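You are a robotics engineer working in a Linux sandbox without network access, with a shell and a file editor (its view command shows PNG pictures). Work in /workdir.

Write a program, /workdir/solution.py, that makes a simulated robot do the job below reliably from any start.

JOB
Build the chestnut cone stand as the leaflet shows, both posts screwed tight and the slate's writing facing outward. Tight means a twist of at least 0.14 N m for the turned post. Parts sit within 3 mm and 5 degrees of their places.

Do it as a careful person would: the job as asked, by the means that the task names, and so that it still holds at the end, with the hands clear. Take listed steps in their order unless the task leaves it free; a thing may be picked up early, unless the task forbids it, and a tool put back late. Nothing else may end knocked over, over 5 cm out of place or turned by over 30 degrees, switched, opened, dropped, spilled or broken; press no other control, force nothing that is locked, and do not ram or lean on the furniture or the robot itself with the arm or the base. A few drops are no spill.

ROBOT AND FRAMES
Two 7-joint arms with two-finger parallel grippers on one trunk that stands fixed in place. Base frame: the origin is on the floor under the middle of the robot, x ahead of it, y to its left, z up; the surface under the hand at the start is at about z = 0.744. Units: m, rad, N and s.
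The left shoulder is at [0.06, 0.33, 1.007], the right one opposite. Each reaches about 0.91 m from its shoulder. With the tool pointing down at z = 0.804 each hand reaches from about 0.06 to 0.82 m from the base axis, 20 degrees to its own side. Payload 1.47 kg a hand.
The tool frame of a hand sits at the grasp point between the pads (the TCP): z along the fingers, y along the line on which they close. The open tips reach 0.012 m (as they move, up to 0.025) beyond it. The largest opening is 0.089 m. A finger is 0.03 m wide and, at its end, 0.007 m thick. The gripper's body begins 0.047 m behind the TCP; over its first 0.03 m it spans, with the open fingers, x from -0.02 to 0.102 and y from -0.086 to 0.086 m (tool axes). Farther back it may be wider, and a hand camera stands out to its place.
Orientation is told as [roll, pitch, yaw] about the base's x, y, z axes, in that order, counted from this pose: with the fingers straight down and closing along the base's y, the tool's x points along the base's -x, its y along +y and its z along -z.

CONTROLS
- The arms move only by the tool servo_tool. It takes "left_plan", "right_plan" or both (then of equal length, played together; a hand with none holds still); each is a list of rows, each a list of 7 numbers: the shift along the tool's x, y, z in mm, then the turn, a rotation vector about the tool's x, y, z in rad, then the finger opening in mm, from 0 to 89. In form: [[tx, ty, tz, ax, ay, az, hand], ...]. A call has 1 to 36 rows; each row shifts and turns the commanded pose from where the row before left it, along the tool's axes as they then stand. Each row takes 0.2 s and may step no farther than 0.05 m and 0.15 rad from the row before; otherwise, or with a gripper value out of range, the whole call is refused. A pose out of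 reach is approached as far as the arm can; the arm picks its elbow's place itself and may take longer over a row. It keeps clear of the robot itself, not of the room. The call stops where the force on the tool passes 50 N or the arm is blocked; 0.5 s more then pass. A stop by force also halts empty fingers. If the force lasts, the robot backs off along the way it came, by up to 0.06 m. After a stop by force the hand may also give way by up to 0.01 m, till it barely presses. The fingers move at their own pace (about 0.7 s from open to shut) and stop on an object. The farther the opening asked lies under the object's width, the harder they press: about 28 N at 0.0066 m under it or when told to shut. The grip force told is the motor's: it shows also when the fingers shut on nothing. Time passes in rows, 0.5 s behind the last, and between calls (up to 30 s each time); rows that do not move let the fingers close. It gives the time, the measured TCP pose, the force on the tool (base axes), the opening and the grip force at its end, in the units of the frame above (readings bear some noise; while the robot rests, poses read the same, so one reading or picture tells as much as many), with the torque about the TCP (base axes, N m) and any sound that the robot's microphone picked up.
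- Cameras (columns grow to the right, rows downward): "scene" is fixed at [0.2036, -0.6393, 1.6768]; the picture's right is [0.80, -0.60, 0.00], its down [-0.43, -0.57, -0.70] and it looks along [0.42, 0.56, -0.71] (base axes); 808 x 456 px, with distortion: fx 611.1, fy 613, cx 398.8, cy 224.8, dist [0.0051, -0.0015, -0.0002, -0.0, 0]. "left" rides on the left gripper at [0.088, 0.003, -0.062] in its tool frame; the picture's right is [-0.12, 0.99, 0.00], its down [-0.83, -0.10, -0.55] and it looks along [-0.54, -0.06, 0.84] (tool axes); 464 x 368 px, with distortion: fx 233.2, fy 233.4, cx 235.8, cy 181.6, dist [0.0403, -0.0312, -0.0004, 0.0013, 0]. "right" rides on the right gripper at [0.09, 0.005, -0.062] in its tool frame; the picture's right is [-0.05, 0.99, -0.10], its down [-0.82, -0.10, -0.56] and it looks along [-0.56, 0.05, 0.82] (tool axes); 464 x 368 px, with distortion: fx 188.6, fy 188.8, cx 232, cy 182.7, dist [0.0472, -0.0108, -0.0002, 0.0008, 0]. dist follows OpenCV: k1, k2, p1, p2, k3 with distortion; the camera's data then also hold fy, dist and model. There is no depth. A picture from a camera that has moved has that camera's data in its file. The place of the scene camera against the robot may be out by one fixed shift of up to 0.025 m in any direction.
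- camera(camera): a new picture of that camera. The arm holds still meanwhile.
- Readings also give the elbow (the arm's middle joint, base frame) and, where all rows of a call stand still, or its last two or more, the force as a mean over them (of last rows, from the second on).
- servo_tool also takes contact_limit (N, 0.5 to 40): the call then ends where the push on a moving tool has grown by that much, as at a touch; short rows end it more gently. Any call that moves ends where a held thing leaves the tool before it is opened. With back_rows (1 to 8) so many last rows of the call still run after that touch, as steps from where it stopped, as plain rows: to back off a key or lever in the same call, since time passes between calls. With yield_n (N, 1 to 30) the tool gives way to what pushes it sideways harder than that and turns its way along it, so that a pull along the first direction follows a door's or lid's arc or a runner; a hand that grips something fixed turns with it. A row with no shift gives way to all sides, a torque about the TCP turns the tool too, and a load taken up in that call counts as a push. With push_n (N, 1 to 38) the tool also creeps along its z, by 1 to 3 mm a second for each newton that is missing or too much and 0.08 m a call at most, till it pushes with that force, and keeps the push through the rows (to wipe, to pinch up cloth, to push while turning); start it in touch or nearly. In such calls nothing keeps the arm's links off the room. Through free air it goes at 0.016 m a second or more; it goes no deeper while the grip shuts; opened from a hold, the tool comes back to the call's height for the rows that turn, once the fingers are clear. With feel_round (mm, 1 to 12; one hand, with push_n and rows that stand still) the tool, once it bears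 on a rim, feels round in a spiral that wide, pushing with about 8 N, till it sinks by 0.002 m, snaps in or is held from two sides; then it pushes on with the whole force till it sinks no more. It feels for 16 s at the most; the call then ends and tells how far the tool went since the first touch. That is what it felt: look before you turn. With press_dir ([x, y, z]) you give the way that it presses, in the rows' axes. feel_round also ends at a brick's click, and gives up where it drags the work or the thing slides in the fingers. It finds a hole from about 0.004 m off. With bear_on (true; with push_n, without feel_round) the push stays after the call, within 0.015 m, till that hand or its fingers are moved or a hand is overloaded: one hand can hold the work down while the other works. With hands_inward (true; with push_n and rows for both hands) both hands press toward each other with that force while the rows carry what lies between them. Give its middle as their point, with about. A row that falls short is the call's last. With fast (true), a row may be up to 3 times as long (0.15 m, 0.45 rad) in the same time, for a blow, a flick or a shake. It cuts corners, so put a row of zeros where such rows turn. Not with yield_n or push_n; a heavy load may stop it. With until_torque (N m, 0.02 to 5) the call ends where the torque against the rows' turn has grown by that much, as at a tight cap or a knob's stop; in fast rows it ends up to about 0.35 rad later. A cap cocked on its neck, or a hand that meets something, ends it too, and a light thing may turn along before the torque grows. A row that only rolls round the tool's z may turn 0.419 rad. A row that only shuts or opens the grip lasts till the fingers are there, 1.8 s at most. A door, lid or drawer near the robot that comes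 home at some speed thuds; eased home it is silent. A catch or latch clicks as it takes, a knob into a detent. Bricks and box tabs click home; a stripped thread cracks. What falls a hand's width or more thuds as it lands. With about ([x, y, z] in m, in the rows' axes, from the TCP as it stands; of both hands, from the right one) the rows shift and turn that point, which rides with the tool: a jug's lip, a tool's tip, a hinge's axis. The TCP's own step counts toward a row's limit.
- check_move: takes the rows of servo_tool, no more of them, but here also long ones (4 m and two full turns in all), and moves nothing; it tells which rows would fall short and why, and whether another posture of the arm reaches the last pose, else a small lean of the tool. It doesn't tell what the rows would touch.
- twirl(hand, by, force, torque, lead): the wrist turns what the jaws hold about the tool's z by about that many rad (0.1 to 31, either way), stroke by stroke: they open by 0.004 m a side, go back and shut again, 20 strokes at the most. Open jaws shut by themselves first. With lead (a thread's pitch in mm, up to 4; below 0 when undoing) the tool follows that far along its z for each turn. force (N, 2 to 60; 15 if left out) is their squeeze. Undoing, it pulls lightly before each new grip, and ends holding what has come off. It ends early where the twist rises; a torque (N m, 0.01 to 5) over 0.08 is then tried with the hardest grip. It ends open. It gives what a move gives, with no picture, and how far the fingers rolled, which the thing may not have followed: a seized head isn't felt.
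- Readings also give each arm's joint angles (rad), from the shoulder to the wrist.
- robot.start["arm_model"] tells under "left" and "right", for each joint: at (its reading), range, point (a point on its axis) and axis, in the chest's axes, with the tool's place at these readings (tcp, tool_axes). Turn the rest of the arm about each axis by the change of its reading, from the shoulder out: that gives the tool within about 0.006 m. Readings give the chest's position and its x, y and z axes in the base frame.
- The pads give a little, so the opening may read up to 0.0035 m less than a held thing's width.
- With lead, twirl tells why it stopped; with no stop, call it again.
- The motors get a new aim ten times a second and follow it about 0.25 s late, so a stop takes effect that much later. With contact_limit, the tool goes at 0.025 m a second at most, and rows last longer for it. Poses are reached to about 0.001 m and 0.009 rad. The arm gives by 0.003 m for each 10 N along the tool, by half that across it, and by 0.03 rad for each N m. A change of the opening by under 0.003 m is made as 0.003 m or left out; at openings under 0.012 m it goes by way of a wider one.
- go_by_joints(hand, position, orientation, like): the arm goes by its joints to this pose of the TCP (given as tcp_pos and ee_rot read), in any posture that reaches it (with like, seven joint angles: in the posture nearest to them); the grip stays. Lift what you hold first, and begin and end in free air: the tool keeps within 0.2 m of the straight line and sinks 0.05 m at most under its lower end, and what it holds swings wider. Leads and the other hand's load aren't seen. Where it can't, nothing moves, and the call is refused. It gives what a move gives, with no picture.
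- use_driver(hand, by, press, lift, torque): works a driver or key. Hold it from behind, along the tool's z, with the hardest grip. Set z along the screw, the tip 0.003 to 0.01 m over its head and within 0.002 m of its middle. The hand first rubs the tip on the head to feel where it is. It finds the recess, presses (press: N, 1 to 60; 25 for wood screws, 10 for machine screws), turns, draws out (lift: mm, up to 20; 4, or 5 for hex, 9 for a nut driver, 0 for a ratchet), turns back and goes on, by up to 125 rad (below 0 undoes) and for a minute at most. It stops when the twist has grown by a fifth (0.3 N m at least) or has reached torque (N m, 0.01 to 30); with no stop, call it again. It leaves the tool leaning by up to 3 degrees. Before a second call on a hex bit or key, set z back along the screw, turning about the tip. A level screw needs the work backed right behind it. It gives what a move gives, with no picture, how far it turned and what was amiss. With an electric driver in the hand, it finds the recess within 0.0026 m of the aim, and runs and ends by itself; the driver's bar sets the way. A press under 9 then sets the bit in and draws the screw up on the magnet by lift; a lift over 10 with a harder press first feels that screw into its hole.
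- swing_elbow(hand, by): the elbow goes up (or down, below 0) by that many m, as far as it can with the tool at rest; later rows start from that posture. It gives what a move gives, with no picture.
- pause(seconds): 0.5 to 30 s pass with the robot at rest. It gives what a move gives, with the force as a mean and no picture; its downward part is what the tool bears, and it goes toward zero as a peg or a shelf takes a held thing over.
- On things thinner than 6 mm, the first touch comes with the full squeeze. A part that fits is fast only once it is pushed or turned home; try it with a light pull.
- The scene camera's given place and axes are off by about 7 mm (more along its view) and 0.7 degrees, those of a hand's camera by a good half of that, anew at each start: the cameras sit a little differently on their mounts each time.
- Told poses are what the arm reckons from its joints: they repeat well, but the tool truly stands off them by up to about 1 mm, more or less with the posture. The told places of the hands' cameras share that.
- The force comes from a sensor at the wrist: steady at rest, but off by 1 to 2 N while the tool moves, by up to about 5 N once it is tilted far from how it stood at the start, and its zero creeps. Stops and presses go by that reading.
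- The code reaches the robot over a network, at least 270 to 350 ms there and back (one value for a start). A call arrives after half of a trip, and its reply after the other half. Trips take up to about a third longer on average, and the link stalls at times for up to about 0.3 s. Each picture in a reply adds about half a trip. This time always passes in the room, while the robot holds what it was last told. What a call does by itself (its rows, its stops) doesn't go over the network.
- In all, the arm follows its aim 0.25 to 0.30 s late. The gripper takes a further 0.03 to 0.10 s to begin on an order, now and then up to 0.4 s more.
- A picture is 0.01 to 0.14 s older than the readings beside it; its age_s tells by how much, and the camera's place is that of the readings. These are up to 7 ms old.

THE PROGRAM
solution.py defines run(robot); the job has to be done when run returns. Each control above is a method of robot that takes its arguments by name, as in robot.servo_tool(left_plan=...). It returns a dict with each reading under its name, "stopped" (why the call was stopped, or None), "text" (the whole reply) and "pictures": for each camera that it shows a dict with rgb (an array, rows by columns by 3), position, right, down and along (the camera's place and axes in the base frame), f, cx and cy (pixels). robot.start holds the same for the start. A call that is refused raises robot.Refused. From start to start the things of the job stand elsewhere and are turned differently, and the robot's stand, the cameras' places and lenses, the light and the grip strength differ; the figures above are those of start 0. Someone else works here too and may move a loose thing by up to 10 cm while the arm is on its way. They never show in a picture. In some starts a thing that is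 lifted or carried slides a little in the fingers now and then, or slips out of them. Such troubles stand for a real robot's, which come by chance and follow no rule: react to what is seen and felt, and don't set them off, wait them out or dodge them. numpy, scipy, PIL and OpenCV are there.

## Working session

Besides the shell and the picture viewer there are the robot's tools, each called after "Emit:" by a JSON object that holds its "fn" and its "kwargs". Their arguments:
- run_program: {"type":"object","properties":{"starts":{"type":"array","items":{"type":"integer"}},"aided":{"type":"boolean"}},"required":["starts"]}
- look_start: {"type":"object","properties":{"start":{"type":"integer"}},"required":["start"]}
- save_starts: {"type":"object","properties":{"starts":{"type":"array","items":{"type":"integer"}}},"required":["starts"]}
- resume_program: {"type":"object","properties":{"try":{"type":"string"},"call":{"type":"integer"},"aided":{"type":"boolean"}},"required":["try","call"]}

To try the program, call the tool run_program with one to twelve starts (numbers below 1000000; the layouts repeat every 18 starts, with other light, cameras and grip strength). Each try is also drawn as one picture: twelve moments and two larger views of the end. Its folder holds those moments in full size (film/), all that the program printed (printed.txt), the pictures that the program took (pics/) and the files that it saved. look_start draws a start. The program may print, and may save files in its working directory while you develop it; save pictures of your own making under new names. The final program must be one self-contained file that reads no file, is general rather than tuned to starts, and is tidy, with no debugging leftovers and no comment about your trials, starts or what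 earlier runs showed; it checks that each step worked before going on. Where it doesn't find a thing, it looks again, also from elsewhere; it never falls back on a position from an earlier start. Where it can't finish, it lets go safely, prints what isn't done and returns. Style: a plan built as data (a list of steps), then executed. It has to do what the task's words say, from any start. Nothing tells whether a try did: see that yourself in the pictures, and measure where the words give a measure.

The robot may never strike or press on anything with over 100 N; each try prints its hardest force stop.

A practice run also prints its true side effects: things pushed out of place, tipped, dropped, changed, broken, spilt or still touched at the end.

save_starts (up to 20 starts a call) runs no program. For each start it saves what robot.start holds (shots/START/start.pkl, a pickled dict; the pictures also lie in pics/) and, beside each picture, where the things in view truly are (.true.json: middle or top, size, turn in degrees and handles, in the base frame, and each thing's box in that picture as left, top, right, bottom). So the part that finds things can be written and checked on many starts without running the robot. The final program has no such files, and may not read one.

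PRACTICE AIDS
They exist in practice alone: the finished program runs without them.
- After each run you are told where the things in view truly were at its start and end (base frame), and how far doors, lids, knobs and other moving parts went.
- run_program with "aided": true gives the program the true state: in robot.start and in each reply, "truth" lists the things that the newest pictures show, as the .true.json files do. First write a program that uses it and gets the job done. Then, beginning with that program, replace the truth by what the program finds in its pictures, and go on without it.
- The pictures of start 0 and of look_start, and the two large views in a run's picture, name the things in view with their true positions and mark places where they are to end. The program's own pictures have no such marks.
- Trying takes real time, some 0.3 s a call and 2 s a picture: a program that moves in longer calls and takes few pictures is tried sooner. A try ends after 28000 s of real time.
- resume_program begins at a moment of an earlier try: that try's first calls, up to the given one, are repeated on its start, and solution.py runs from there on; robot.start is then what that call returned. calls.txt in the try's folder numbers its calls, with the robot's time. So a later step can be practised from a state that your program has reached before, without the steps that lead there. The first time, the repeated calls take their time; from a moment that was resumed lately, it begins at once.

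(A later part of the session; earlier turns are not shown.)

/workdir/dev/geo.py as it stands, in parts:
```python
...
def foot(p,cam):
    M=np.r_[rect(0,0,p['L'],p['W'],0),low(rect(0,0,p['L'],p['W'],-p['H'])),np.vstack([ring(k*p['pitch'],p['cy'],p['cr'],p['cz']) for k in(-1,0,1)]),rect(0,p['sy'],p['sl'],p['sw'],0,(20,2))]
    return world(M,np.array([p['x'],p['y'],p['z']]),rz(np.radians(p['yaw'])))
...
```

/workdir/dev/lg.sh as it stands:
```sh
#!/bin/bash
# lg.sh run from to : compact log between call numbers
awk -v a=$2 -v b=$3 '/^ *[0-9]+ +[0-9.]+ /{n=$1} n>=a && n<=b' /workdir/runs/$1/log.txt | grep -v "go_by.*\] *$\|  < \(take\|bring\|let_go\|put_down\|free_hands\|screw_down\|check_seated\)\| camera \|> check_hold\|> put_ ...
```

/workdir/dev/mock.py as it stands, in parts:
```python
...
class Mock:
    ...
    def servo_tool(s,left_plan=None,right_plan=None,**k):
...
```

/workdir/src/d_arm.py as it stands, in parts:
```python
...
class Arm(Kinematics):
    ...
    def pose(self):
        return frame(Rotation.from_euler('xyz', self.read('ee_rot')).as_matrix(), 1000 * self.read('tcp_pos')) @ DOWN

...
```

View /workdir/runs/015_start7/film.png

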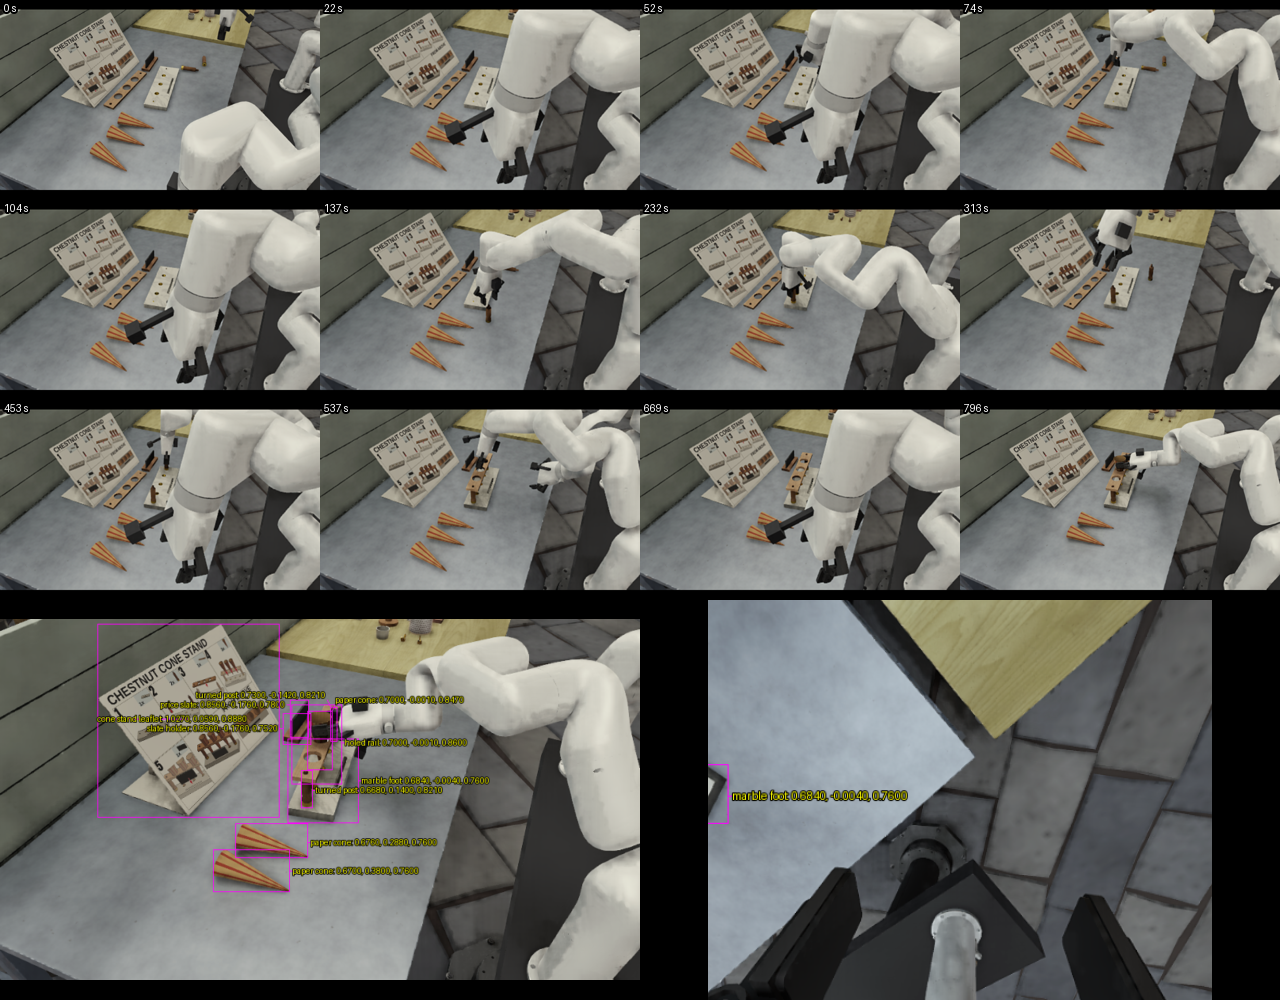

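```bash
cd /workdir && for s in 5 9 12; do echo "== $s"; grep -m1 scale runs/015_start$s/log.txt; n=$(grep -m1 "STEP 2" runs/015_start$s/log.txt | awk '{print $1}'); bash dev/lg.sh 015_start$s $n 999 | grep -v "^ *[a-z]\|> take\|> bring\|> lower" | head -$((s==5?30:s==9?62:45)) | cut -c1-150; done; for s in 2 4 10; do echo "== $s"; n=$(grep -m1 "STEP 5" runs/015_start$s/log.txt | awk '{print $1}'); bash dev/lg.sh 015_start$s $n 999 | grep -o " w[0-9.]* g[0-9.]*" | grep -v "g0\." | uniq | head -60| tr -d '\n'; echo; done
```

```text
== 5
  42   85.4 scale 0.953 table 745.5
 52 115.3 fit foot@[598.2 94.9 768.3] rpy[0. 0. -62.5] [50, 52] share 0.92/215 moved [-1.6 -1.1 0. ] 1.2° err [0.15 -1.13 0.72]
 52 115.3 STEP 2 screw in the first post
 55 123.5 r 1 -> [363.8 -612.7 1140.1] w45.1 g0.0 F[-0.8 -0.8 0.2] 
 57 125.8 fit post@[596.2 -243.2 757.2] rpy[-180. 89.4 92.7] [57] share 0.89/60 moved [-0.3 3.1 0. ] 0.0° err [-0.71 3.39 0.16]
 58 127.8 r 2 -> [598.1 -284.9 823.6] w45.1 g0.0 F[0.3 -0.5 0.6] 
 59 131.6 r 14c5 -> [596.7 -256.2 777.1] w45.1 g0.1 F[0.2 -0.4 0.5] 
 59 131.6 short of [-0.2 0.4 0.5]
 60 133.3 r 1 -> [596.6 -256.6 777.3] w22.0 g28.4 F[0. -0.5 0.5] 
 61 136.1 r 9 -> [596.4 -256.5 846.9] w22.0 g28.2 F[-0.2 -0.3 -0.2] 
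 62 144.0 r 34 -> [510.5 282.6 857.5] w22.0 g27.4 F[0.4 -1. 0.5] 
 63 144.0 fit post@[502. 297.4 853.5] rpy[0.1 0.3 119.7] [63] share 0.84/35 moved [-0.4 0.6 0.1] 0.2° err [2. -1.61 6.97]
 63 144.0 < check_hold cpu 0.3 hold [-36.26 -0.09 40.4 -2.72 0. -1.58] err [2. -1.61 6.97]
 63 144.0 fit foot@[598.1 95.1 768.3] rpy[0. 0. -62.6] [63] share 0.75/6 moved [-0.1 0.2 0. ] 0.1° err [0.06 -0.95 0.72]
 64 146.2 r 2 -> [508.6 285.3 857.7] w22.0 g28.0 F[-0.1 -0.5 0.7] 
 65 150.6 r 17c3.0 -> [508.9 285.5 803. ] w22.0 g28.3 F[0.5 -0.4 1.9] stopped in row 16 (right hand): TOUCH; the commanded pose now lies on the row's 
 65 150.6 short of [0.3 0.3 10. ]
 66 150.6 fit post@[500.4 300. 801.5] rpy[-0. -0. 120.1] [66] share 0.85/38 moved [-0.2 0.4 -0.4] 0.1° err [1.42 -2.02 7.97]
 66 150.6 < check_hold cpu 0.2 hold [-34.39 -0.09 38.89 -2.72 0. -1.58] err [1.42 -2.02 7.97]
 66 150.6 fit foot@[598.2 94.9 768.3] rpy[0. 0. -62.5] [66] share 0.00/0 moved [0. 0. 0.] 0.0° err [0.15 -1.13 0.72]
 67 153.4 r 3 -> [507.8 285.7 809.1] w22.0 g27.5 F[0.1 -0.8 0.3] 
 68 155.3 r 7c3.0 -> [508.5 285.4 803. ] w22.0 g27.8 F[0.2 -0.7 1.1] stopped in row 5 (right hand): TOUCH; the commanded pose now lies on the row's li
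 68 155.3 short of [0.1 -0.1 12.4]
 69 155.3 fit post@[500. 300.1 801.2] rpy[0. 0.1 119.7] [69] share 0.89/36 moved [-0.1 0.2 -0.3] 0.1° err [2. -2.87 7.66]
 69 155.3 < check_hold cpu 0.3 hold [-34.56 -0.13 39.18 -2.71 0. -1.58] err [2. -2.87 7.66]
 69 155.3 fit foot@[598.2 94.9 768.3] rpy[0. 0. -62.5] [69] share 0.00/0 moved [0. 0. 0.] 0.0° err [0.15 -1.13 0.72]
 70 157.8 r 3 -> [508.3 285.4 809.6] w22.0 g27.9 F[0.2 -0.7 0.5] 
 71 159.7 r 7c3.0 -> [508.2 285.7 802.9] w22.0 g28.4 F[0. -0.5 1.3] stopped in row 5 (right hand): TOUCH; the commanded pose now lies on the row's lin
 71 159.7 short of [-0.4 0.4 12. ]
 72 159.7 fit post@[499.6 300.5 801. ] rpy[0. 0.2 120.2] [72] share 0.85/37 moved [0. 0.1 -0.2] 0.1° err [1.58 -2.52 7.41]
 72 159.7 < check_hold cpu 0.3 hold [-34.69 -0.07 39.27 -2.71 0. -1.58] err [1.58 -2.52 7.41]
== 9
  39   78.6 scale 1.017 table 747.0
 39 78.6 fit rail@[834.8 -59.2 753.1] rpy[0. 0. -72.9] [6, 9, 12, 15] share 0.99/179 moved [-1.2 0.8 0. ] 0.9° err [0.84 -0.17 1.13]
 39 78.6 fit rail@[834.8 -59.2 753.1] rpy[0. 0. 107.1] [6, 9, 12, 15] share 0.99/179 moved [2.8 -3.2 0. ] 0.9° err [0.83 -0.15 1.13]
 39 78.6 fit rail@[786.9 96.7 753.1] rpy[0. 0. -72.8] [6, 9, 12, 15] share 0.48/179 moved [14.9 -7.3 0. ] 8.8° err [-47.09 155.69 1.13]
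 39 78.6 fit slate holder@[689.9 327.5 755.2] rpy[0. 0. -6.8] [6, 9, 12, 15] share 0.96/75 moved [1.9 -0.5 0. ] 1.2° 
 39 78.6 fit slate holder@[689.9 327.5 755.2] rpy[0. 0. 173.2] [6, 9, 12, 15] share 0.96/75 moved [1.9 -0.5 0. ] 1.2° 
 39 78.6 fit slate holder@[397.1 -716.9 755.2] rpy[0. 0. 0.4] [6, 9, 12, 15] share 0.45/49 moved [5.1 -16.9 0. ] 7.6° 
 39 78.6 fit cone@[818.5 -334. 765.9] rpy[0. 80.2 64.9] [6, 9, 12, 15] share 0.95/63 moved [-0.8 -0.7 0. ] 4.9° err [-0.06 -1.11 0.4 ]
 39 78.6 fit cone@[702. 404.9 765.9] rpy[0. 80.2 8.6] [6, 9, 12, 15] share 0.96/80 moved [-0.5 -2.8 0. ] 3.4° err [0.21 -0.12 0.4 ]
 39 78.6 fit cone@[683.4 239.1 765.9] rpy[-0. 80.2 -8.8] [6, 9, 12, 15] share 0.97/86 moved [-3.2 -1.2 0. ] 3.2° err [0.54 0.15 0.4 ]
 39 78.6 fit cone@[702. 404.9 765.9] rpy[0. 80.2 8.6] [6, 9, 12, 15] share 0.96/80 moved [-0.5 -2.8 0. ] 3.4° err [0.21 -0.12 0.4 ]
 39 78.6 fit cone@[683.4 239.1 765.9] rpy[-0. 80.2 -8.8] [6, 9, 12, 15] share 0.97/86 moved [-3.2 -1.2 0. ] 3.2° err [0.54 0.15 0.4 ]
 39 78.6 fit cone@[697.3 239.4 765.9] rpy[0. 80.2 -170.4] [6, 9, 12, 15] share 0.34/80 moved [-0.1 -0.7 0. ] 5.6° err [54.11 0.71 0.4 ]
 39 78.6 fit cone@[683.4 239.1 765.9] rpy[-0. 80.2 -8.8] [6, 9, 12, 15] share 0.97/86 moved [-3.2 -1.2 0. ] 3.2° err [0.54 0.15 0.4 ]
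 39 78.6 fit cone@[697.3 239.4 765.9] rpy[0. 80.2 -170.4] [6, 9, 12, 15] share 0.34/80 moved [-0.1 -0.7 0. ] 5.6° err [54.11 0.71 0.4 ]
 39 78.6 fit cone@[710.9 227.3 765.9] rpy[-0. 80.2 146.8] [6, 9, 12, 15] share 0.27/72 moved [5.6 -4. 0. ] 5.2° err [64.65 -25.63 0.4 ]
 39 78.6 fit post@[692.5 -391.5 759.5] rpy[180. 89.4 14. ] [6, 9, 12, 15] share 0.91/99 moved [0.5 0.5 0. ] 2.0° err [-0.02 0.1 0.5 ]
 39 78.6 fit post@[656.8 -257.8 759.5] rpy[-180. 89.4 106.9] [6, 9, 12, 15] share 0.92/132 moved [0.8 -1.8 0. ] 2.9° err [0.28 -0.26 0.5 ]
 39 78.6 fit post@[651.9 -241.3 759.5] rpy[180. 89.4 -72.9] [6, 9, 12, 15] share 0.81/132 moved [3.9 -5.3 0. ] 0.9° err [-5.56 19.2 0.5 ]
 39 78.6 fit post@[656.8 -257.8 759.5] rpy[-180. 89.4 106.9] [6, 9, 12, 15] share 0.92/132 moved [0.8 -1.8 0. ] 2.9° err [0.28 -0.26 0.5 ]
 39 78.6 fit post@[651.9 -241.3 759.5] rpy[180. 89.4 -72.9] [6, 9, 12, 15] share 0.81/132 moved [3.9 -5.3 0. ] 0.9° err [-5.56 19.2 0.5 ]
 39 78.6 fit post@[360.7 -696.4 759.5] rpy[180. 89.4 1.8] [6, 9, 12, 15] share 0.49/61 moved [-3.3 -4.4 0. ] 1.8° err [-331.81 -304.45 0.5 ]
 39 78.6 scale 1.017 table 747.0
 39 78.6 STEP 2 screw in the first post
 42 94.7 r 1 -> [363.7 -612.8 1139.9] w46.8 g0.0 F[-0.4 -0.3 -0.2] 
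 45 99.6 fit post@[656.2 -258.2 759.5] rpy[-180. 89.4 106.8] [45] share 0.88/66 moved [-0.6 -0.4 0. ] 0.2° err [-0.32 -0.65 0.5 ]
 46 101.5 r 1 -> [672. -309.3 819.5] w46.8 g0.0 F[-0.3 -0.4 0.2] 
 47 105.2 r 14c5 -> [661. -275.9 777.7] w46.8 g0.1 F[-0.5 -0.3 0. ] 
 47 105.2 short of [-0.4 -0.8 -0. ]
 48 106.7 r 1 -> [661.5 -275.5 778. ] w23.7 g27.8 F[-0.3 -0.8 0.3] 
 49 109.5 r 9 -> [661.2 -275. 847.9] w23.7 g27.5 F[-0.1 -0.4 -0.6] 
 50 117.8 r 36 -> [416.5 129. 882.6] w23.7 g27.9 F[0.1 -0.1 -0.5] 
 51 119.0 r 1 -> [401. 140.4 865.9] w23.7 g27.7 F[0. -0.2 -0.9] 
 52 119.0 fit post@[418.2 140.3 849.1] rpy[-0.1 -0.3 -0.2] [52] share 0.88/39 moved [-0. -0. -0.3] 0.0° err [-1.81 -0.7 0.62]
 52 119.0 < check_hold cpu 0.2 hold [40.91 -0.05 56.67 -0. -2.27 -0. ] err [-1.81 -0.7 0.62]
 52 119.0 fit foot@[534.1 -5.1 771.4] rpy[0. 0. 168.5] [52] share 0.84/100 moved [-0.5 0.8 0. ] 0.2° err [0.13 0.93 0.3 ]
 53 121.3 r 2 -> [403.3 139.9 865.7] w23.7 g28.5 F[-0.3 -0.1 -0.8] 
 54 125.3 r 14c3.0 -> [403. 140.8 815.3] w23.7 g27.8 F[0.2 -0.2 -0.2] stopped in row 14 (right hand): TOUCH; the commanded pose now lies on the row's 
 54 125.3 short of [0.1 0.8 4.5]
 54 125.3 < lower cpu 0.4 
 54 125.3 > let_go
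 55 126.6 r 1 -> [403. 140.8 815.3] w45.2 g0.1 F[-0.1 -0.3 -0.2] 
 56 128.8 r 6 -> [360. 140. 850.8] w45.2 g0.2 F[-0.2 -0.4 -0.3] 
 60 135.4 r 1 -> [420. 140.2 894.4] w50.4 g0.0 F[-0.4 -0.1 -0.1] 
 61 135.4 fit post@[421.7 140.1 797.9] rpy[0. 0. -0.] [61] share 0.90/60 moved [1.7 0.1 0. ] 0.0° err [-0.28 -0.88 0.41]
 62 137.4 r 2 -> [421.9 140.2 874.3] w50.4 g0.1 F[-0.2 -0.1 -0.2] 
 63 141.2 r 14c5 -> [421.8 139.7 819.3] w50.4 g0.0 F[0. 0. -0.1] 
 63 141.2 short of [0.1 -0.4 -0.2]
 64 142.8 r 1 -> [422.2 139.9 819.6] w23.7 g28.2 F[-0.5 0. -0.2] 
 65 145.5 r 9 -> [421.3 140.2 890.1] w23.7 g28.1 F[-0.3 -0.1 -1.1] 
 66 149.1 r 13 -> [386.5 9.6 889.3] w23.7 g27.6 F[-0.3 0.2 -0.6] 
 70 155.3 fit post@[388.1 11.5 870. ] rpy[-0.1 0.3 -41.3] [69, 70] share 0.88/71 moved [0.4 0.7 0.2] 0.1° err [2.14 2.54 2.49]
 70 155.3 < check_hold cpu 0.5 hold [2.95 -0.14 70.4 2.22 2.22 0. ] err [2.14 2.54 2.49]
 70 155.3 fit foot@[534.3 -5.2 771.4] rpy[0. 0. 168.3] [69, 70] share 0.98/175 moved [0.2 -0.1 0. ] 0.2° err [0.3 0.8 0.3]
 71 158.6 r 2 -> [384.7 7.4 890.3] w23.7 g27.9 F[-0.3 0. -0.9] 
 72 162.0 r 12c3.0 -> [385.5 8.1 848.9] w23.7 g27.4 F[-0.1 0.5 0.4] stopped in row 12 (right hand): TOUCH; the commanded pose now lies on the row's li
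 72 162.0 short of [0.7 0.8 6. ]
 74 162.0 fit post@[387.7 11. 829.5] rpy[-0.4 0. -41.8] [73, 74] share 0.82/72 moved [0.1 0.5 0.2] 0.6° err [2.67 3.02 3.06]
 74 162.0 < check_hold cpu 0.4 hold [2.93 -0.48 70.24 2.22 2.22 0.02] err [2.67 3.02 3.06]
 74 162.0 fit foot@[533.8 -5.9 771.4] rpy[0. 0. 168.5] [73, 74] share 0.95/169 moved [-0.5 -0.7 0. ] 0.2° err [0.77 0.12 0.3 ]
 75 165.4 r 3 -> [383.1 4.9 855.7] w23.7 g28.2 F[-0.1 0.2 -1. ] 
 76 167.0 r 5c3.0 -> [383.2 4.7 851.9] w23.7 g28.2 F[-0.4 -0.3 -0.8] stopped in row 4 (right hand): TOUCH; the commanded pose now lies on the row's li
 76 167.0 short of [-0.7 -0.7 9.2]
== 12
  41   80.6 scale 1.053 table 741.9
 41 80.6 fit rail@[819.6 -147.9 748.2] rpy[0. 0. 84.] [7, 10, 13, 16] share 0.99/150 moved [-0.4 0.1 0. ] 0.0° err [0.62 -0.87 1.24]
 41 80.6 fit rail@[819.6 -147.9 748.2] rpy[0. 0. -96.] [7, 10, 13, 16] share 0.99/150 moved [-0.4 0.1 0. ] 0.0° err [0.62 -0.87 1.24]
 41 80.6 fit rail@[767.1 -421.2 748.2] rpy[0. 0. -106.] [7, 10, 13, 16] share 0.14/110 moved [-0.9 -1.2 0. ] 2.0° err [-51.95 -274.2 1.24]
 41 80.6 fit slate holder@[699.2 -512.9 750.3] rpy[0. 0. 103.9] [7, 10, 13, 16] share 0.78/74 moved [3.2 3.1 0. ] 0.1° 
 41 80.6 fit slate holder@[699.2 -512.9 750.3] rpy[0. 0. -76.1] [7, 10, 13, 16] share 0.78/74 moved [3.2 3.1 0. ] 0.1° 
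 41 80.6 fit slate holder@[696.6 187. 750.3] rpy[0. 0. 20.4] [7, 10, 13, 16] share 0.38/86 moved [-3.4 -9. 0. ] 4.4° 
 41 80.6 fit cone@[709.7 201.7 761.4] rpy[0. 80.2 11.5] [7, 10, 13, 16] share 0.96/82 moved [-0.8 -2.1 0. ] 3.5° err [-0.63 -0.46 0.84]
 41 80.6 fit cone@[711.2 292.5 761.4] rpy[0. 80.2 14.5] [7, 10, 13, 16] share 0.96/82 moved [0.7 -3.2 0. ] 2.5° err [0.14 -0.72 0.84]
 41 80.6 fit cone@[690.1 82. 761.4] rpy[0. 80.2 0.2] [7, 10, 13, 16] share 0.97/156 moved [-0.4 -2.2 0. ] 8.2° err [0.34 -0.04 0.84]
 41 80.6 fit cone@[711.2 292.5 761.4] rpy[0. 80.2 14.5] [7, 10, 13, 16] share 0.96/82 moved [0.7 -3.2 0. ] 2.5° err [0.14 -0.72 0.84]
 41 80.6 fit cone@[690.1 82. 761.4] rpy[0. 80.2 0.2] [7, 10, 13, 16] share 0.97/156 moved [-0.4 -2.2 0. ] 8.2° err [0.34 -0.04 0.84]
 41 80.6 fit cone@[731.8 302.4 761.4] rpy[-0. 80.2 -143.4] [7, 10, 13, 16] share 0.31/70 moved [-1.5 1.5 0. ] 0.6° err [57.41 26.8 0.84]
 41 80.6 fit cone@[690.1 82. 761.4] rpy[0. 80.2 0.2] [7, 10, 13, 16] share 0.97/156 moved [-0.4 -2.2 0. ] 8.2° err [0.34 -0.04 0.84]
 41 80.6 fit cone@[448.6 -536.8 761.4] rpy[0. 80.2 -145.5] [7, 10, 13, 16] share 0.33/105 moved [-16.7 -17.6 0. ] 6.5° err [-203.28 -607.08 0.84]
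 41 80.6 fit cone@[698.1 82.9 761.4] rpy[-0. 80.2 -167. ] [7, 10, 13, 16] share 0.22/159 moved [-7.4 -1.5 0. ] 3.0° err [49.34 5.56 0.84]
 41 80.6 fit post@[583.5 -389.7 754.8] rpy[180. 89.4 176.2] [7, 10, 13, 16] share 0.93/132 moved [-0.5 -1.7 0. ] 0.2° err [1.05 -0.78 0.83]
 41 80.6 fit post@[462.6 -522.8 754.8] rpy[-180. 89.4 -152.5] [7, 10, 13, 16] share 0.91/132 moved [2.6 1.2 0. ] 0.5° err [0.04 -1.09 0.83]
 41 80.6 fit post@[565.2 -388.5 754.8] rpy[-180. 89.4 -3.6] [7, 10, 13, 16] share 0.84/132 moved [1.2 -0.5 0. ] 0.4° err [-20.4 0.6 0.83]
 41 80.6 fit post@[462.6 -522.8 754.8] rpy[-180. 89.4 -152.5] [7, 10, 13, 16] share 0.91/132 moved [2.6 1.2 0. ] 0.5° err [0.04 -1.09 0.83]
 41 80.6 fit post@[445.5 -531.8 754.8] rpy[-180. 89.4 27. ] [7, 10, 13, 16] share 0.84/126 moved [-2.5 0.2 0. ] 1.0° err [-19.92 -11.51 0.83]
 41 80.6 fit post@[544. -84. 754.8] rpy[180. 89.4 -64. ] [7, 10, 13, 16] share 0.00/0 moved [0. 0. 0.] 0.0° err [-40.69 306.42 0.83]
 41 80.6 scale 1.053 table 741.9
 41 80.6 STEP 2 screw in the first post
 44 94.0 r 1 -> [363.5 -613.1 1139.8] w47.3 g0.0 F[0. 0.2 -0.3] 
 46 96.1 fit post@[461.8 -523.2 754.8] rpy[-180. 89.4 -152.4] [46] share 0.89/60 moved [-0.8 -0.4 0. ] 0.1° err [-0.81 -1.5 0.83]
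 47 97.9 r 2 -> [497.9 -504.6 820.5] w47.3 g0.1 F[0.2 -0.2 0.6] 
 48 101.6 r 14c5 -> [473.4 -517.4 773. ] w47.3 g0.1 F[-0.1 -0.5 0.5] 
 48 101.6 short of [0.2 -0.1 -0. ]
 49 102.8 r 1 -> [473.6 -517.3 773.2] w24.0 g24.8 F[0.4 -0.5 0.5] 
 50 105.5 r 9 -> [473. -517.5 843.5] w24.0 g24.7 F[0.1 -0.4 -0.4] 
 51 109.0 r 20 -> [446.9 -294. 859.6] w8.9 g0.0 F[-0.1 -0.6 -0.2] stopped in row 14 (right hand): the held thing left the tool; the commanded pose is 
 51 109.0 ! SETBACK in bring the post slipped out of the fingers
 51 109.0 ! SETBACK in put_down the post slipped out of the fingers
 51 109.0 STEP 2 screw in the first post
 51 109.0 > free_hands
 52 112.1 go_by r -> [363.2 -613.1 1139.7] w8.9 g0.2 F[0.3 0.6 -0.3] heard: thud
 52 112.1 > Scene.relearn
 60 127.7 r 1 -> [431. -295.5 1065.3] w88.8 g0.0 F[-0.1 0.1 -0.4] 
 64 131.7 fit foot@[567. -109.2 767.2] rpy[0. 0. 149.2] [54, 57, 61, 64] share 0.99/257 moved [-0.1 0.3 0. ] 0.0° err [1.04 -0.23 0.77]
 64 131.7 fit post@[544. -84. 754.8] rpy[180. 89.4 -64. ] [54, 57, 61, 64] share 0.00/0 moved [0. 0. 0.] 0.0° err [-40.69 306.42 0.83]
 64 131.7 fit post@[592.3 -97.5 754.8] rpy[-180. 89.4 -143.5] [54, 57, 61, 64] share 0.16/17 moved [0.3 -1.5 0. ] 0.5° err [9.59 292.39 0.83]
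 64 131.7 fit post@[525.7 -147.2 754.8] rpy[180. 89.4 26.3] [54, 57, 61, 64] share 0.09/45 moved [-2.3 -11.2 0. ] 1.7° err [-59.75 241.12 0.83]
 64 131.7 fit post@[555.2 -133.6 794.6] rpy[0. 0. -80.] [54, 57, 61, 64] share 0.36/40 moved [-0.8 2.4 0. ] 0.0° err [-28.84 255.44 42.14]
 64 131.7 fit post@[555.2 -133.6 794.6] rpy[0. 0. 168.] [54, 57, 61, 64] share 0.35/41 moved [-0.8 2.4 0. ] 0.0° err [-28.84 255.44 42.14]
 64 131.7 fit post@[555.2 -133.6 794.6] rpy[0. 0. -24.] [54, 57, 61, 64] share 0.35/41 moved [-0.8 2.4 0. ] 0.0° err [-28.84 255.44 42.14]
== 2
 w57.2 g7.2 w57.2 g6.8 w57.2 g7.5 w57.2 g6.7 w57.2 g7.4 w57.2 g6.8 w57.2 g6.2 w57.2 g6.5 w57.2 g6.9 w56.8 g5.3 w56.8 g5.7 w56.4 g4.2 w56.4 g4.3 w56.4 g4.6 w56.4 g4.3 w56.0 g3.7 w58.0 g7.2 w58.0 g6.9 w58.0 g6.8 w58.0 g6.6 w58.0 g6.9 w58.0 g7.0 w57.6 g5.7 w57.6 g6.4 w57.6 g5.6 w57.6 g5.1 w57.2 g6.2 w57.2 g5.7 w57.2 g6.0 w58.8 g1.4 w58.0 g8.3 w58.0 g7.7 w58.0 g7.8 w58.0 g7.9 w58.0 g8.1 w58.0 g8.2 w58.0 g7.7 w57.6 g6.6 w57.2 g6.0 w57.2 g5.4 w57.2 g5.7 w57.2 g5.8 w58.0 g7.4 w58.0 g6.9 w58.0 g7.2 w58.0 g7.1 w58.0 g6.6 w58.0 g7.3 w58.0 g5.9 w58.0 g6.5 w58.0 g6.4 w58.0 g6.8 w57.6 g6.6 w57.6 g5.8 w57.6 g6.7 w57.6 g6.2
== 4
 w52.4 g7.0 w52.4 g7.4 w52.4 g7.1 w52.4 g7.0 w52.4 g6.9 w52.4 g6.3 w52.4 g6.4 w52.4 g6.5 w52.4 g6.7 w52.0 g6.2 w52.0 g6.3 w52.0 g6.4 w52.0 g5.8 w53.6 g2.3 w52.7 g7.7 w52.7 g8.2 w52.7 g8.3 w52.7 g8.4 w52.7 g8.5 w52.7 g8.0 w52.7 g8.8 w52.7 g8.0 w52.7 g7.9 w52.7 g7.8 w52.7 g7.6 w52.7 g7.1 w52.7 g7.3 w52.7 g9.9 w52.7 g9.2 w52.7 g10.5 w52.7 g9.6 w52.4 g9.7 w52.4 g9.6 w52.4 g8.8 w52.4 g9.7 w52.4 g9.5 w52.4 g9.4 w52.4 g9.7 w52.4 g9.3 w53.6 g1.2 w52.7 g9.7 w52.7 g10.3 w52.7 g10.2 w52.7 g9.9 w52.4 g9.6 w52.4 g9.5 w52.4 g9.9 w52.4 g9.6 w52.4 g9.8 w52.4 g9.6 w52.4 g8.8 w52.4 g8.9 w52.4 g8.8
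== 10
 w58.8 g8.7 w58.8 g9.1 w58.8 g8.6 w58.8 g8.7 w58.8 g8.9 w58.8 g8.4 w58.8 g8.8 w58.8 g8.7 w58.8 g8.1 w58.4 g8.3 w58.4 g7.7 w58.4 g8.3 w58.4 g8.1 w58.4 g8.5 w58.4 g7.8 w58.4 g8.1 w59.2 g8.4 w59.2 g9.0 w59.2 g8.2 w59.2 g8.6 w58.8 g7.8 w58.8 g7.6 w58.8 g7.4 w58.8 g7.8 w58.4 g7.3 w58.4 g7.6 w58.4 g6.9 w58.4 g7.2 w58.4 g7.4 w59.2 g8.9 w59.2 g8.6 w59.2 g8.7 w58.8 g9.1 w58.8 g8.6 w58.8 g7.8 w58.8 g7.5 w58.8 g8.1 w58.8 g7.8 w58.8 g7.6 w58.8 g7.2 w58.8 g8.0 w58.8 g7.4 w59.2 g9.4 w59.2 g9.1 w59.2 g8.6 w59.2 g8.8 w58.8 g7.6 w58.8 g8.1 w58.4 g7.4 w58.4 g7.7 w58.4 g7.0 w58.4 g7.6 w58.4 g6.9 w58.4 g7.1 w58.4 g6.9 w58.0 g5.9
```

```bash
cd /workdir && cat > dev/lg.sh <<'E'
#!/bin/bash
# lg.sh run from to [all]: compact log between call numbers
awk -v a=$2 -v b=$3 -v all=$4 '/^ *[0-9]+ +[0-9.]+ /{n=$1} n>=a && n<=b && (all!="" || !($3=="fit" && /\[[0-9]+, [0-9]+, [0-9]+, /))' /workdir/runs/$1/log.txt | grep -v "go_by.*\] *$\|  < \(take\|bring\|let_go\|put_down\|free_hands\|screw_down\|check_seated\|lower\)\| camera \|> check_hold\|> put_down\|> lower\|> bring\|> take" | sed -e 's/ \+/ /g' -e "s/{'contact_limit': \([0-9.]*\)}/c\1/" -e 's/\[ /[/g' -e 's/stopped in row \([0-9]*\) ([a-z]* hand): /@\1 /' -e 's/the force on the tool changed by as much as was asked.*/TOUCH/' -e 's/; the commanded pose.*//' -e 's/ T\[[^]]*\]//' -e 's/servo //' -e 's/^ \([0-9]*\) [0-9]*\.[0-9] / \1 /' -e 's/cpu [0-9.]* //' | grep -v "fit foot.*moved \[-\?0\.[0-9]* -\?0\." | cut -c1-170
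E
bash dev/lg.sh 015_start9 76 94 | head -40; python3 - <<'E'
import cv2,numpy as np
ims=[cv2.imread(f'/workdir/runs/015_start9/v{n:03d}.jpg') for n in (69,70,73,74)]
cv2.imwrite('/tmp/m.jpg',cv2.resize(np.vstack([np.hstack(ims[:2]),np.hstack(ims[2:])]),None,fx=.75,fy=.75,interpolation=cv2.INTER_AREA))
E
```

```text
 76 r 5c3.0 -> [383.2 4.7 851.9] w23.7 g28.2 F[-0.4 -0.3 -0.8] @4 TOUCH
 76 short of [-0.7 -0.7 9.2]
 78 fit post@[385.5 8.2 832.4] rpy[-0.3 -0. -41.4] [77, 78] share 0.89/72 moved [0.2 0.5 -0.1] 0.1° err [2.54 3.21 2.95]
 78 < check_hold hold [3.4 -0.68 70.37 2.22 2.22 0.02] err [2.54 3.21 2.95]
 78 fit foot@[532.5 -8.5 771.4] rpy[0. 0. 169.5] [77, 78] share 0.96/169 moved [-1.3 -2.6 0. ] 0.9° err [0.52 0.53 0.3 ]
 79 r 3 -> [382.5 0.3 859.5] w23.7 g27.5 F[0. 0.1 -0.7] 
 80 r 6c3.0 -> [382.6 0.1 852.4] w23.7 g27.3 F[-0.5 0.1 0.1] @5 TOUCH
 80 short of [0.2 0.2 9.6]
 82 fit post@[384.9 3.8 832.9] rpy[-0.2 -0. -40.6] [81, 82] share 0.83/69 moved [-0.1 0.1 0. ] 0.0° err [1.87 3.81 3.47]
 82 < check_hold hold [3.4 -0.68 70.37 2.22 2.22 0.02] err [1.93 3.68 3.46]
 83 r 3 -> [382.6 -0.2 859.3] w23.7 g27.7 F[-0.3 -0.1 -1.1] 
 84 r 6c3.0 -> [382.9 0.1 848.9] w23.2 g28.1 F[0.2 0.4 0.1] @6 TOUCH
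 84 short of [0.5 0.2 6.1]
 84 ! SETBACK in lower the post does not go down into its place
 84 STEP 2 screw in the first post
 84 > free_hands
 87 r 20 -> [415.2 -159.9 865.5] w23.2 g27.6 F[1. 0.6 -17.6] 
 88 fit post@[414.9 -159.8 845.4] rpy[-0. -1.8 -120. ] [88] share 0.73/35 moved [-0.5 0.3 -0.6] 0.2° err [0.95 0.26 0.89]
 88 < check_hold hold [-1.31 -0.51 70.98 2.21 2.21 0.01] err [0.95 0.26 0.89]
 88 fit foot@[531.9 -12.9 771.4] rpy[0. 0. 169.7] [88] share 0.06/48 moved [-0.7 -4.3 0. ] 0.2° err [-14.09 88.15 -9.7 ]
 88 ! SETBACK in lower the foot is not where it was
 88 ! SETBACK in put_down the foot is not where it was
 88 ! SETBACK in free_hands the foot is not where it was
 88 STEP 2 screw in the first post
 88 > free_hands
 89 r 5 -> [417.7 -162.2 867.2] w23.2 g28.4 F[-3.2 -0.9 -15.3] 
 90 fit post@[415.1 -162. 845.9] rpy[-0.4 -0.6 -89.5] [90] share 0.84/35 moved [-0.2 -0.1 -1.1] 0.1° err [-0.9 0.04 -0.56]
 90 < check_hold hold [-3.68 -0.34 72.11 2.21 2.21 0.02] err [-0.9 0.04 -0.56]
 90 ! SETBACK in lower the foot is not where it was
 90 ! SETBACK in put_down the foot is not where it was
 90 ! SETBACK in free_hands the foot is not where it was
 90 STEP 2 screw in the first post
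 90 > free_hands
 91 r 4 -> [419.7 -161. 868. ] w23.2 g28.6 F[-4.1 -2. -14.3] 
 92 fit post@[417.1 -162. 846.4] rpy[-0.1 0.6 -59.7] [92] share 0.83/33 moved [-0.2 -0.4 -0.3] 0.2° err [-0.89 -1.03 -0.09]
 92 < check_hold hold [-4.18 -0.27 72.42 2.21 2.21 0.02] err [-0.89 -1.03 -0.09]
 92 fit foot@[532.2 -10.6 771.4] rpy[0. 0. 170.] [92] share 0.04/24 moved [-0.4 -2.1 0. ] 0.6° err [-16.79 90.39 -9.7 ]
 92 ! SETBACK in lower the foot is not where it was
 92 ! SETBACK in put_down the foot is not where it was
 92 ! SETBACK in free_hands the foot is not where it was
```

View /tmp/m.jpg

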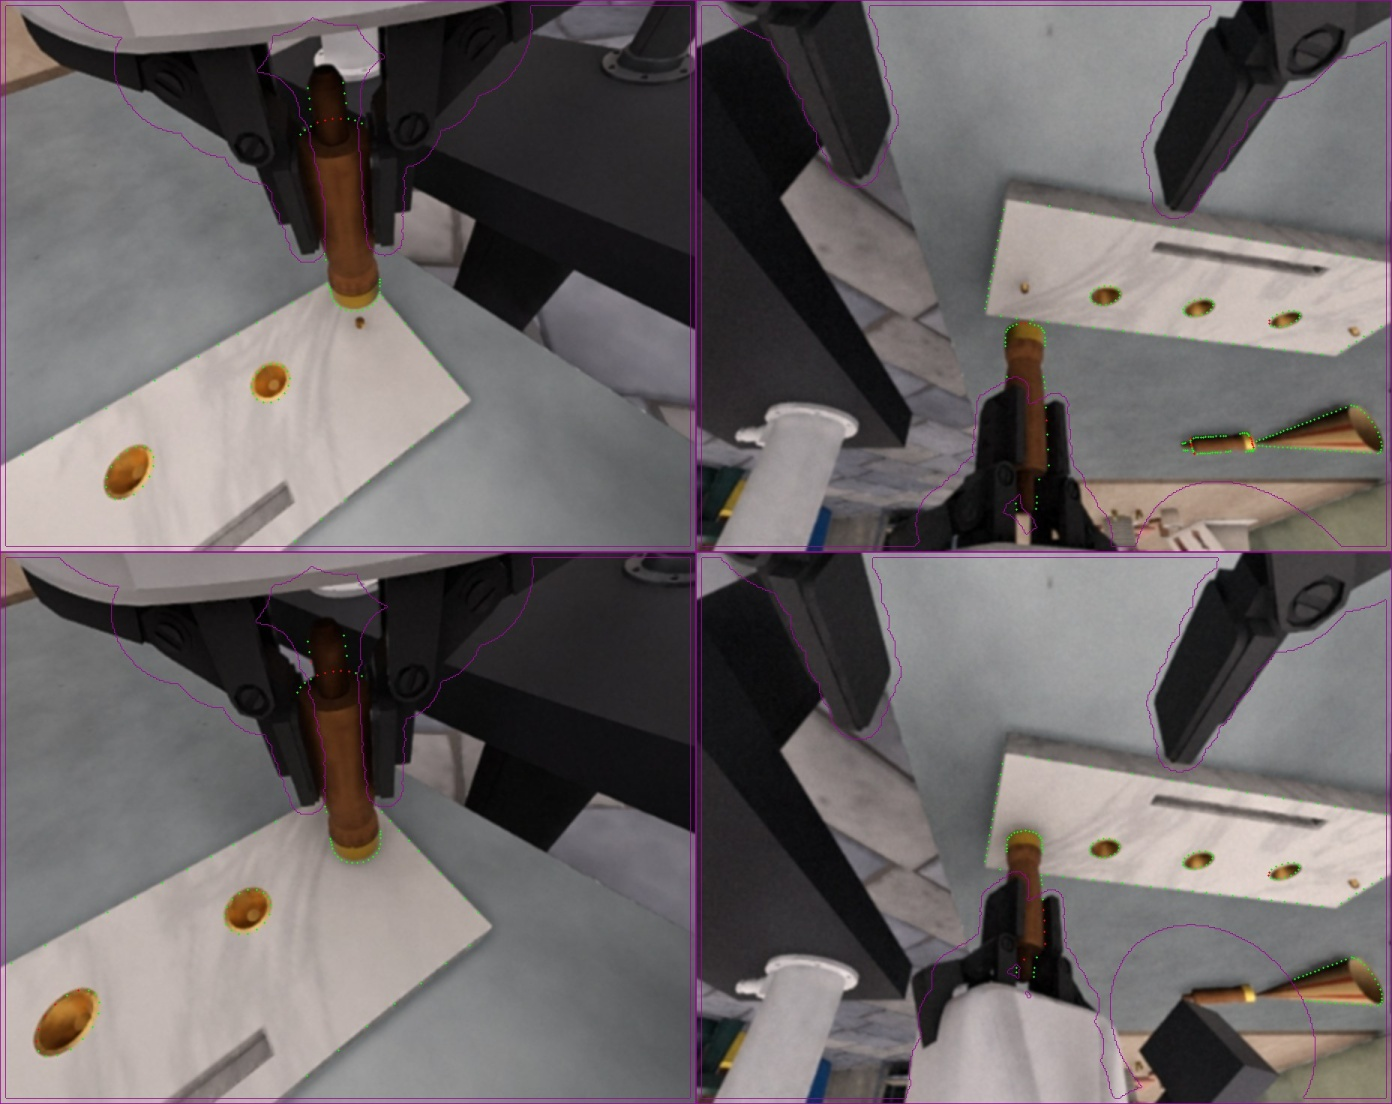

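```bash
cd /workdir && for s in 0 1 2 3 4 6 7 8 10; do echo "== $s"; bash dev/lg.sh 015_start$s 30 999 | grep -B4 "twirl" | grep -v "fit foot\|screw_down\|^--" | sed -e "s/{'by.*} -> //" -e 's/the twist at the wrist rose to the torque asked for/TW/' -e 's/check_hold hold//' | cut -c1-120 | grep -v TOUCH; done; grep -h twirl runs/015_start0/log.txt | head -1
```

```text
== 0
 72 short of [0.6 0.2 8.1]
 74 fit post@[470.6 -138.9 827.1] rpy[0.4 0.4 107.1] [73, 74] share 0.75/74 moved [0.1 -0. 1.2] 0.5° err [0.64 1.16 -3.3
 74 <  [0.31 0.29 79.76 -3.03 0.81 -0.01] err [0.64 1.16 -3.35]
 77 twirl r [470.8 -138.5 851.2] w36.1 g0.1 F[-0.6 0.4 0.3] fingers rolled: 19.199
 78 twirl r [472.1 -139.2 849.2] w36.1 g0.0 F[-0.8 0.3 0.1] TW
 117 l 2 -> [678.3 85.4 891.4] w24.3 g27.9 F[0.3 0. -0.7] 
 118 short of [-0.1 -0.4 5.2]
 121 twirl l [677.7 85. 849.3] w36.1 g0.0 F[-0.1 -0.1 0.1] fingers rolled: 18.85
 122 twirl l [678.8 87.1 847.8] w36.1 g0.1 F[0.1 0.1 0. ] TW f
== 1
 70 l 2 -> [363.4 191. 864.8] w21.1 g25.2 F[-0.4 -0.4 -0.1] 
 71 short of [0. -0. 4.4]
 74 twirl l [363.4 190.8 819.4] w31.9 g0.1 F[-0.4 -0.3 -0.1] fingers rolled: 19.548
 75 twirl l [363.9 191.5 818.2] w31.9 g0.1 F[-0.5 -0.4 -0.1] the twist at the wrist rose to the torque asked fo
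 110 l 2 -> [602.7 69.4 863.3] w21.1 g24.8 F[-0.5 -0.3 -0.9] 
 111 short of [-0.6 -1.1 4. ]
 114 twirl l [601.9 69.1 819.9] w31.9 g0.1 F[-0.4 -0.5 -0.4] fingers rolled: 19.897
 115 twirl l [602.2 68.6 819.6] w31.9 g0.0 F[-0.5 -0.4 -0.6] the twist at the wrist rose to the torque asked fo
== 2
 84 l 2 -> [400.6 136.1 878.9] w24.4 g28.0 F[0.1 -0.5 -1.5] 
 85 short of [-0.3 0.4 5. ]
 88 twirl l [400.3 134.1 837.7] w36.0 g0.1 F[0.1 -0.4 0. ] fingers rolled: 17.104
 89 twirl l [400.7 133.9 835.9] w36.0 g0.0 F[0.3 -0.9 0. ] TW 
 131 l 2 -> [699.4 82.2 878.8] w24.0 g27.6 F[0.4 -0.9 -1.3] 
 132 short of [-0.2 0.5 5.3]
 135 twirl l [700.2 82.8 838.4] w36.0 g0.1 F[0.1 -0.9 -0.7] fingers rolled: 18.85
 136 twirl l [700.7 82.8 837.6] w36.0 g0.1 F[0.3 -0.5 -0.8] TW
== 3
 72 r 2 -> [455.2 -150.3 869.3] w21.7 g28.4 F[-0.3 -0.1 -1.1] 
 73 short of [-0.6 -0. 4.6]
 76 twirl r [454.7 -151.3 825.9] w31.9 g0.1 F[-0.2 0.1 -0.6] fingers rolled: 20.246
 77 twirl r [455.4 -150.7 824.2] w31.9 g0.0 F[-1. -0.5 -1. ] the twist at the wrist rose to the torque asked fo
 112 r 2 -> [654.9 30.9 869.2] w21.7 g28.0 F[-0.9 0.2 -1.1] 
 113 short of [0.6 0. 4.5]
 117 twirl r [655.8 31.9 827.6] w31.9 g0.1 F[-0.7 0.4 -0.3] fingers rolled: 19.373
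 118 twirl r [654.5 32. 826.6] w31.9 g0.1 F[-0.4 0.5 -0.5] TW 
== 4
 91 l 2 -> [398.7 76.2 867.7] w22.0 g28.0 F[0.1 0.1 -0.4] 
 92 short of [0.1 -0.7 5.2]
 95 twirl l [398.7 76.8 822.9] w32.4 g0.0 F[0.4 -0.2 0. ] fingers rolled: 18.326
 96 twirl l [398.8 77.3 822.4] w32.4 g0.1 F[0.6 0. 0.3] TW fin
 144 r 2 -> [661.8 -5.4 866.2] w21.6 g27.4 F[-0.3 0.1 -0.7] 
 145 short of [0.1 0.3 5.1]
 148 twirl r [661.9 -4.5 824.9] w32.4 g0.0 F[-0.2 0.2 -0.4] fingers rolled: 19.373
 149 twirl r [660.6 -5. 824. ] w32.4 g0.0 F[-0.1 0.1 -0.2] TW 
== 6
 70 r 2 -> [493. -142.4 886.7] w22.7 g23.9 F[-0.4 -0.4 -0.6] 
 71 short of [0.7 0.4 5.4]
 74 twirl r [493.3 -142.7 844.1] w34.9 g0.0 F[-0.1 -0.4 0.2] fingers rolled: 18.85
 75 twirl r [493. -143.3 843.1] w34.9 g0.1 F[-0.3 -0.4 0. ] TW
 115 l 2 -> [671.6 86.1 884.7] w22.7 g24.3 F[0.3 0.4 -1. ] 
 116 short of [0.7 0.3 4.9]
 119 twirl l [671.7 85.8 842.9] w34.9 g0.1 F[0.5 0.5 -0.6] fingers rolled: 19.024
 120 twirl l [671.6 85.8 842.2] w34.9 g0.0 F[0.1 0.4 -0.4] TW 
== 7
 70 l 2 -> [669.5 139.6 886.4] w22.9 g24.7 F[0. 0.5 -0.4] 
 71 short of [-0.1 0.4 3.5]
 74 twirl l [668.6 139.9 841.8] w34.8 g0.1 F[-0.1 0.2 0.1] fingers rolled: 18.85
 75 twirl l [669.7 139.7 841.3] w34.8 g0.1 F[0.3 0.1 0.2] TW f
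 114 r 2 -> [730. -142.4 885.2] w23.3 g24.5 F[-0.5 0.3 -0.2] 
 115 short of [-0. -0.1 4. ]
 118 twirl r [730.1 -142.5 842. ] w34.8 g0.1 F[-0.5 0.5 0.3] fingers rolled: 18.5
 119 twirl r [728.9 -143. 841.2] w34.4 g0.0 F[-0.5 0.7 0.3] TW
== 8
 73 r 2 -> [355.7 -151.4 880.6] w22.8 g27.3 F[0.4 -0.1 -0.7] 
 74 short of [-0.1 0.3 3.7]
 77 twirl r [355.4 -150.9 835.3] w34.8 g0.0 F[0.3 0. -0.2] fingers rolled: 19.897
 78 twirl r [355.6 -150.7 835.1] w34.8 g0.2 F[0.2 -0.3 -0.1] the twist at the wrist rose to the torque asked fo
 118 r 2 -> [639.6 -102.1 880.3] w23.2 g27.2 F[0.5 0.3 -1.3] 
 119 short of [0.8 0. 4.3]
 122 twirl r [639.9 -101.9 836.2] w34.8 g0.1 F[0.5 0.2 -0.2] fingers rolled: 18.5
 123 twirl r [640.3 -102.3 836. ] w34.8 g0.0 F[0.2 0.5 -0.2] the twist at the wrist rose to the torque asked fo
== 10
 104 l 2 -> [369.7 34. 887.2] w24.8 g26.9 F[0.2 0.2 -0.5] 
 105 short of [-0.7 0.4 1.7]
 108 twirl l [368.8 35.9 843.2] w37.6 g0.1 F[0.1 0.5 0.2] fingers rolled: 17.977
 109 twirl l [368.8 36.4 841.9] w37.6 g0.1 F[0.2 0.5 0.2] TW f
 152 r 2 -> [676.3 -23.3 887.8] w25.2 g26.5 F[-0.8 0.1 -0.6] 
 153 short of [-0.5 0.1 4. ]
 156 twirl r [675.8 -23.6 844.2] w37.6 g0.1 F[-0.4 0.5 0.5] fingers rolled: 17.802
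 157 twirl r [675.9 -23.3 841.8] w37.6 g0.0 F[-0.7 0.3 0.5] TW
  77  222.0    twirl r {'by': 25.0, 'force': 15.0, 'lead': 1.0, 'torque': 0.2} -> [ 470.8 -138.5  851.2] w36.1 g0.1 F[-0.6  0.4  0.3] T[-0.07 -0.09 -0.01]  fingers rolled: 19.199
```

```bash
cd /workdir && cat > solution.py <<'E'
import numpy as np
def run(robot):
    def show(tag, r):
        print(tag, round(r['clock'],1), np.round(1000*np.array(r['right_tcp_pos']),1), np.round(r['right_wrist_force'],1), r['stopped'], {k:v for k,v in r.items() if not k.startswith(('left','right_','chest','pict','text','truth','clock','stopped','arm_'))})
    show('start', robot.start)
    still=[[0,0,0,0,0,0,8.4]]*3
    show('feel', robot.servo_tool(right_plan=still, push_n=8, feel_round=6))
    show('feel again', robot.servo_tool(right_plan=still, push_n=8, feel_round=6))
    show('pull', robot.servo_tool(right_plan=[[0,0,-2,0,0,0,8.4]]*5, contact_limit=12))
    show('pull', robot.servo_tool(right_plan=[[0,0,-2,0,0,0,8.4]]*3, contact_limit=3))
E
```

```text
(no output)
```

Emit:
{"fn": "resume_program", "kwargs": {"try": "015_start9", "call": 80}}

```text
start 9: the program ran to its end; ended at 204 s after 4 calls; force stops 0; side effects: cone post is still touched; picture: runs/016_start9/film.png
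truly, at the start (base frame, m): marble foot middle [0.534, -0.006, 0.763], turned 168.0 degrees; holed rail middle [0.834, -0.059, 0.752], turned -73.0 degrees; paper cone middle [0.663, 0.242, 0.762], turned 81.0 degrees; paper cone middle [0.81, -0.351, 0.762], turned 155.0 degrees; paper cone middle [0.682, 0.402, 0.762], turned 99.0 degrees; price slate middle [0.688, 0.328, 0.783], turned -7.0 degrees; turned post middle [0.691, -0.392, 0.759], turned -166.0 degrees; turned post middle [0.657, -0.259, 0.759], turned -73.0 degrees; slate holder middle [0.688, 0.328, 0.754], turned 173.0 degrees
truly, at the end (base frame, m): marble foot middle [0.524, -0.011, 0.763], turned 171.0 degrees; holed rail middle [0.834, -0.059, 0.752], turned -73.0 degrees; paper cone middle [0.663, 0.242, 0.762], turned 81.0 degrees; paper cone middle [0.81, -0.351, 0.762], turned 155.0 degrees; paper cone middle [0.682, 0.402, 0.762], turned 99.0 degrees; price slate middle [0.688, 0.328, 0.783], turned -7.0 degrees; turned post middle [0.691, -0.392, 0.759], turned -166.0 degrees; turned post middle [0.375, -0.001, 0.839], turned 148.0 degrees; slate holder middle [0.688, 0.328, 0.754], turned 173.0 degrees
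start 172.2 [382.6  -0.  852.2] [-0.5  0.1  0.1] stopped in row 5 (right hand): the force on the tool changed by as much as was asked; the commanded pose now lies on the row's line, as far along as the tool got {"right joints allow a turn about the tool's z of": [3.142, -2.967]}
feel 181.4 [383.6   3.8 848.8] [-0.2 -0.4  0.2] stopped in row 3 (right hand): it sank and bears again, or is held from two sides; the commanded pose is now the measured one {"right joints allow a turn about the tool's z of": [3.142, -3.142], 'the right tool went since the first touch': [0.0009, 0.0033, -0.0035]}
feel again 199.0 [376.7   0.9 845.6] [0.6 1.  6.3] None {"right joints allow a turn about the tool's z of": [3.142, -2.967], 'the right tool went since the first touch': [-0.0069, -0.0029, -0.0031]}
pull 201.8 [375.7  -1.1 850.8] [-0.3  0.  -0.8] None {"right joints allow a turn about the tool's z of": [3.142, -2.967]}
pull 203.4 [375.6  -1.  856.8] [-0.1  0.  -0.7] None {"right joints allow a turn about the tool's z of": [3.142, -2.967]}
```

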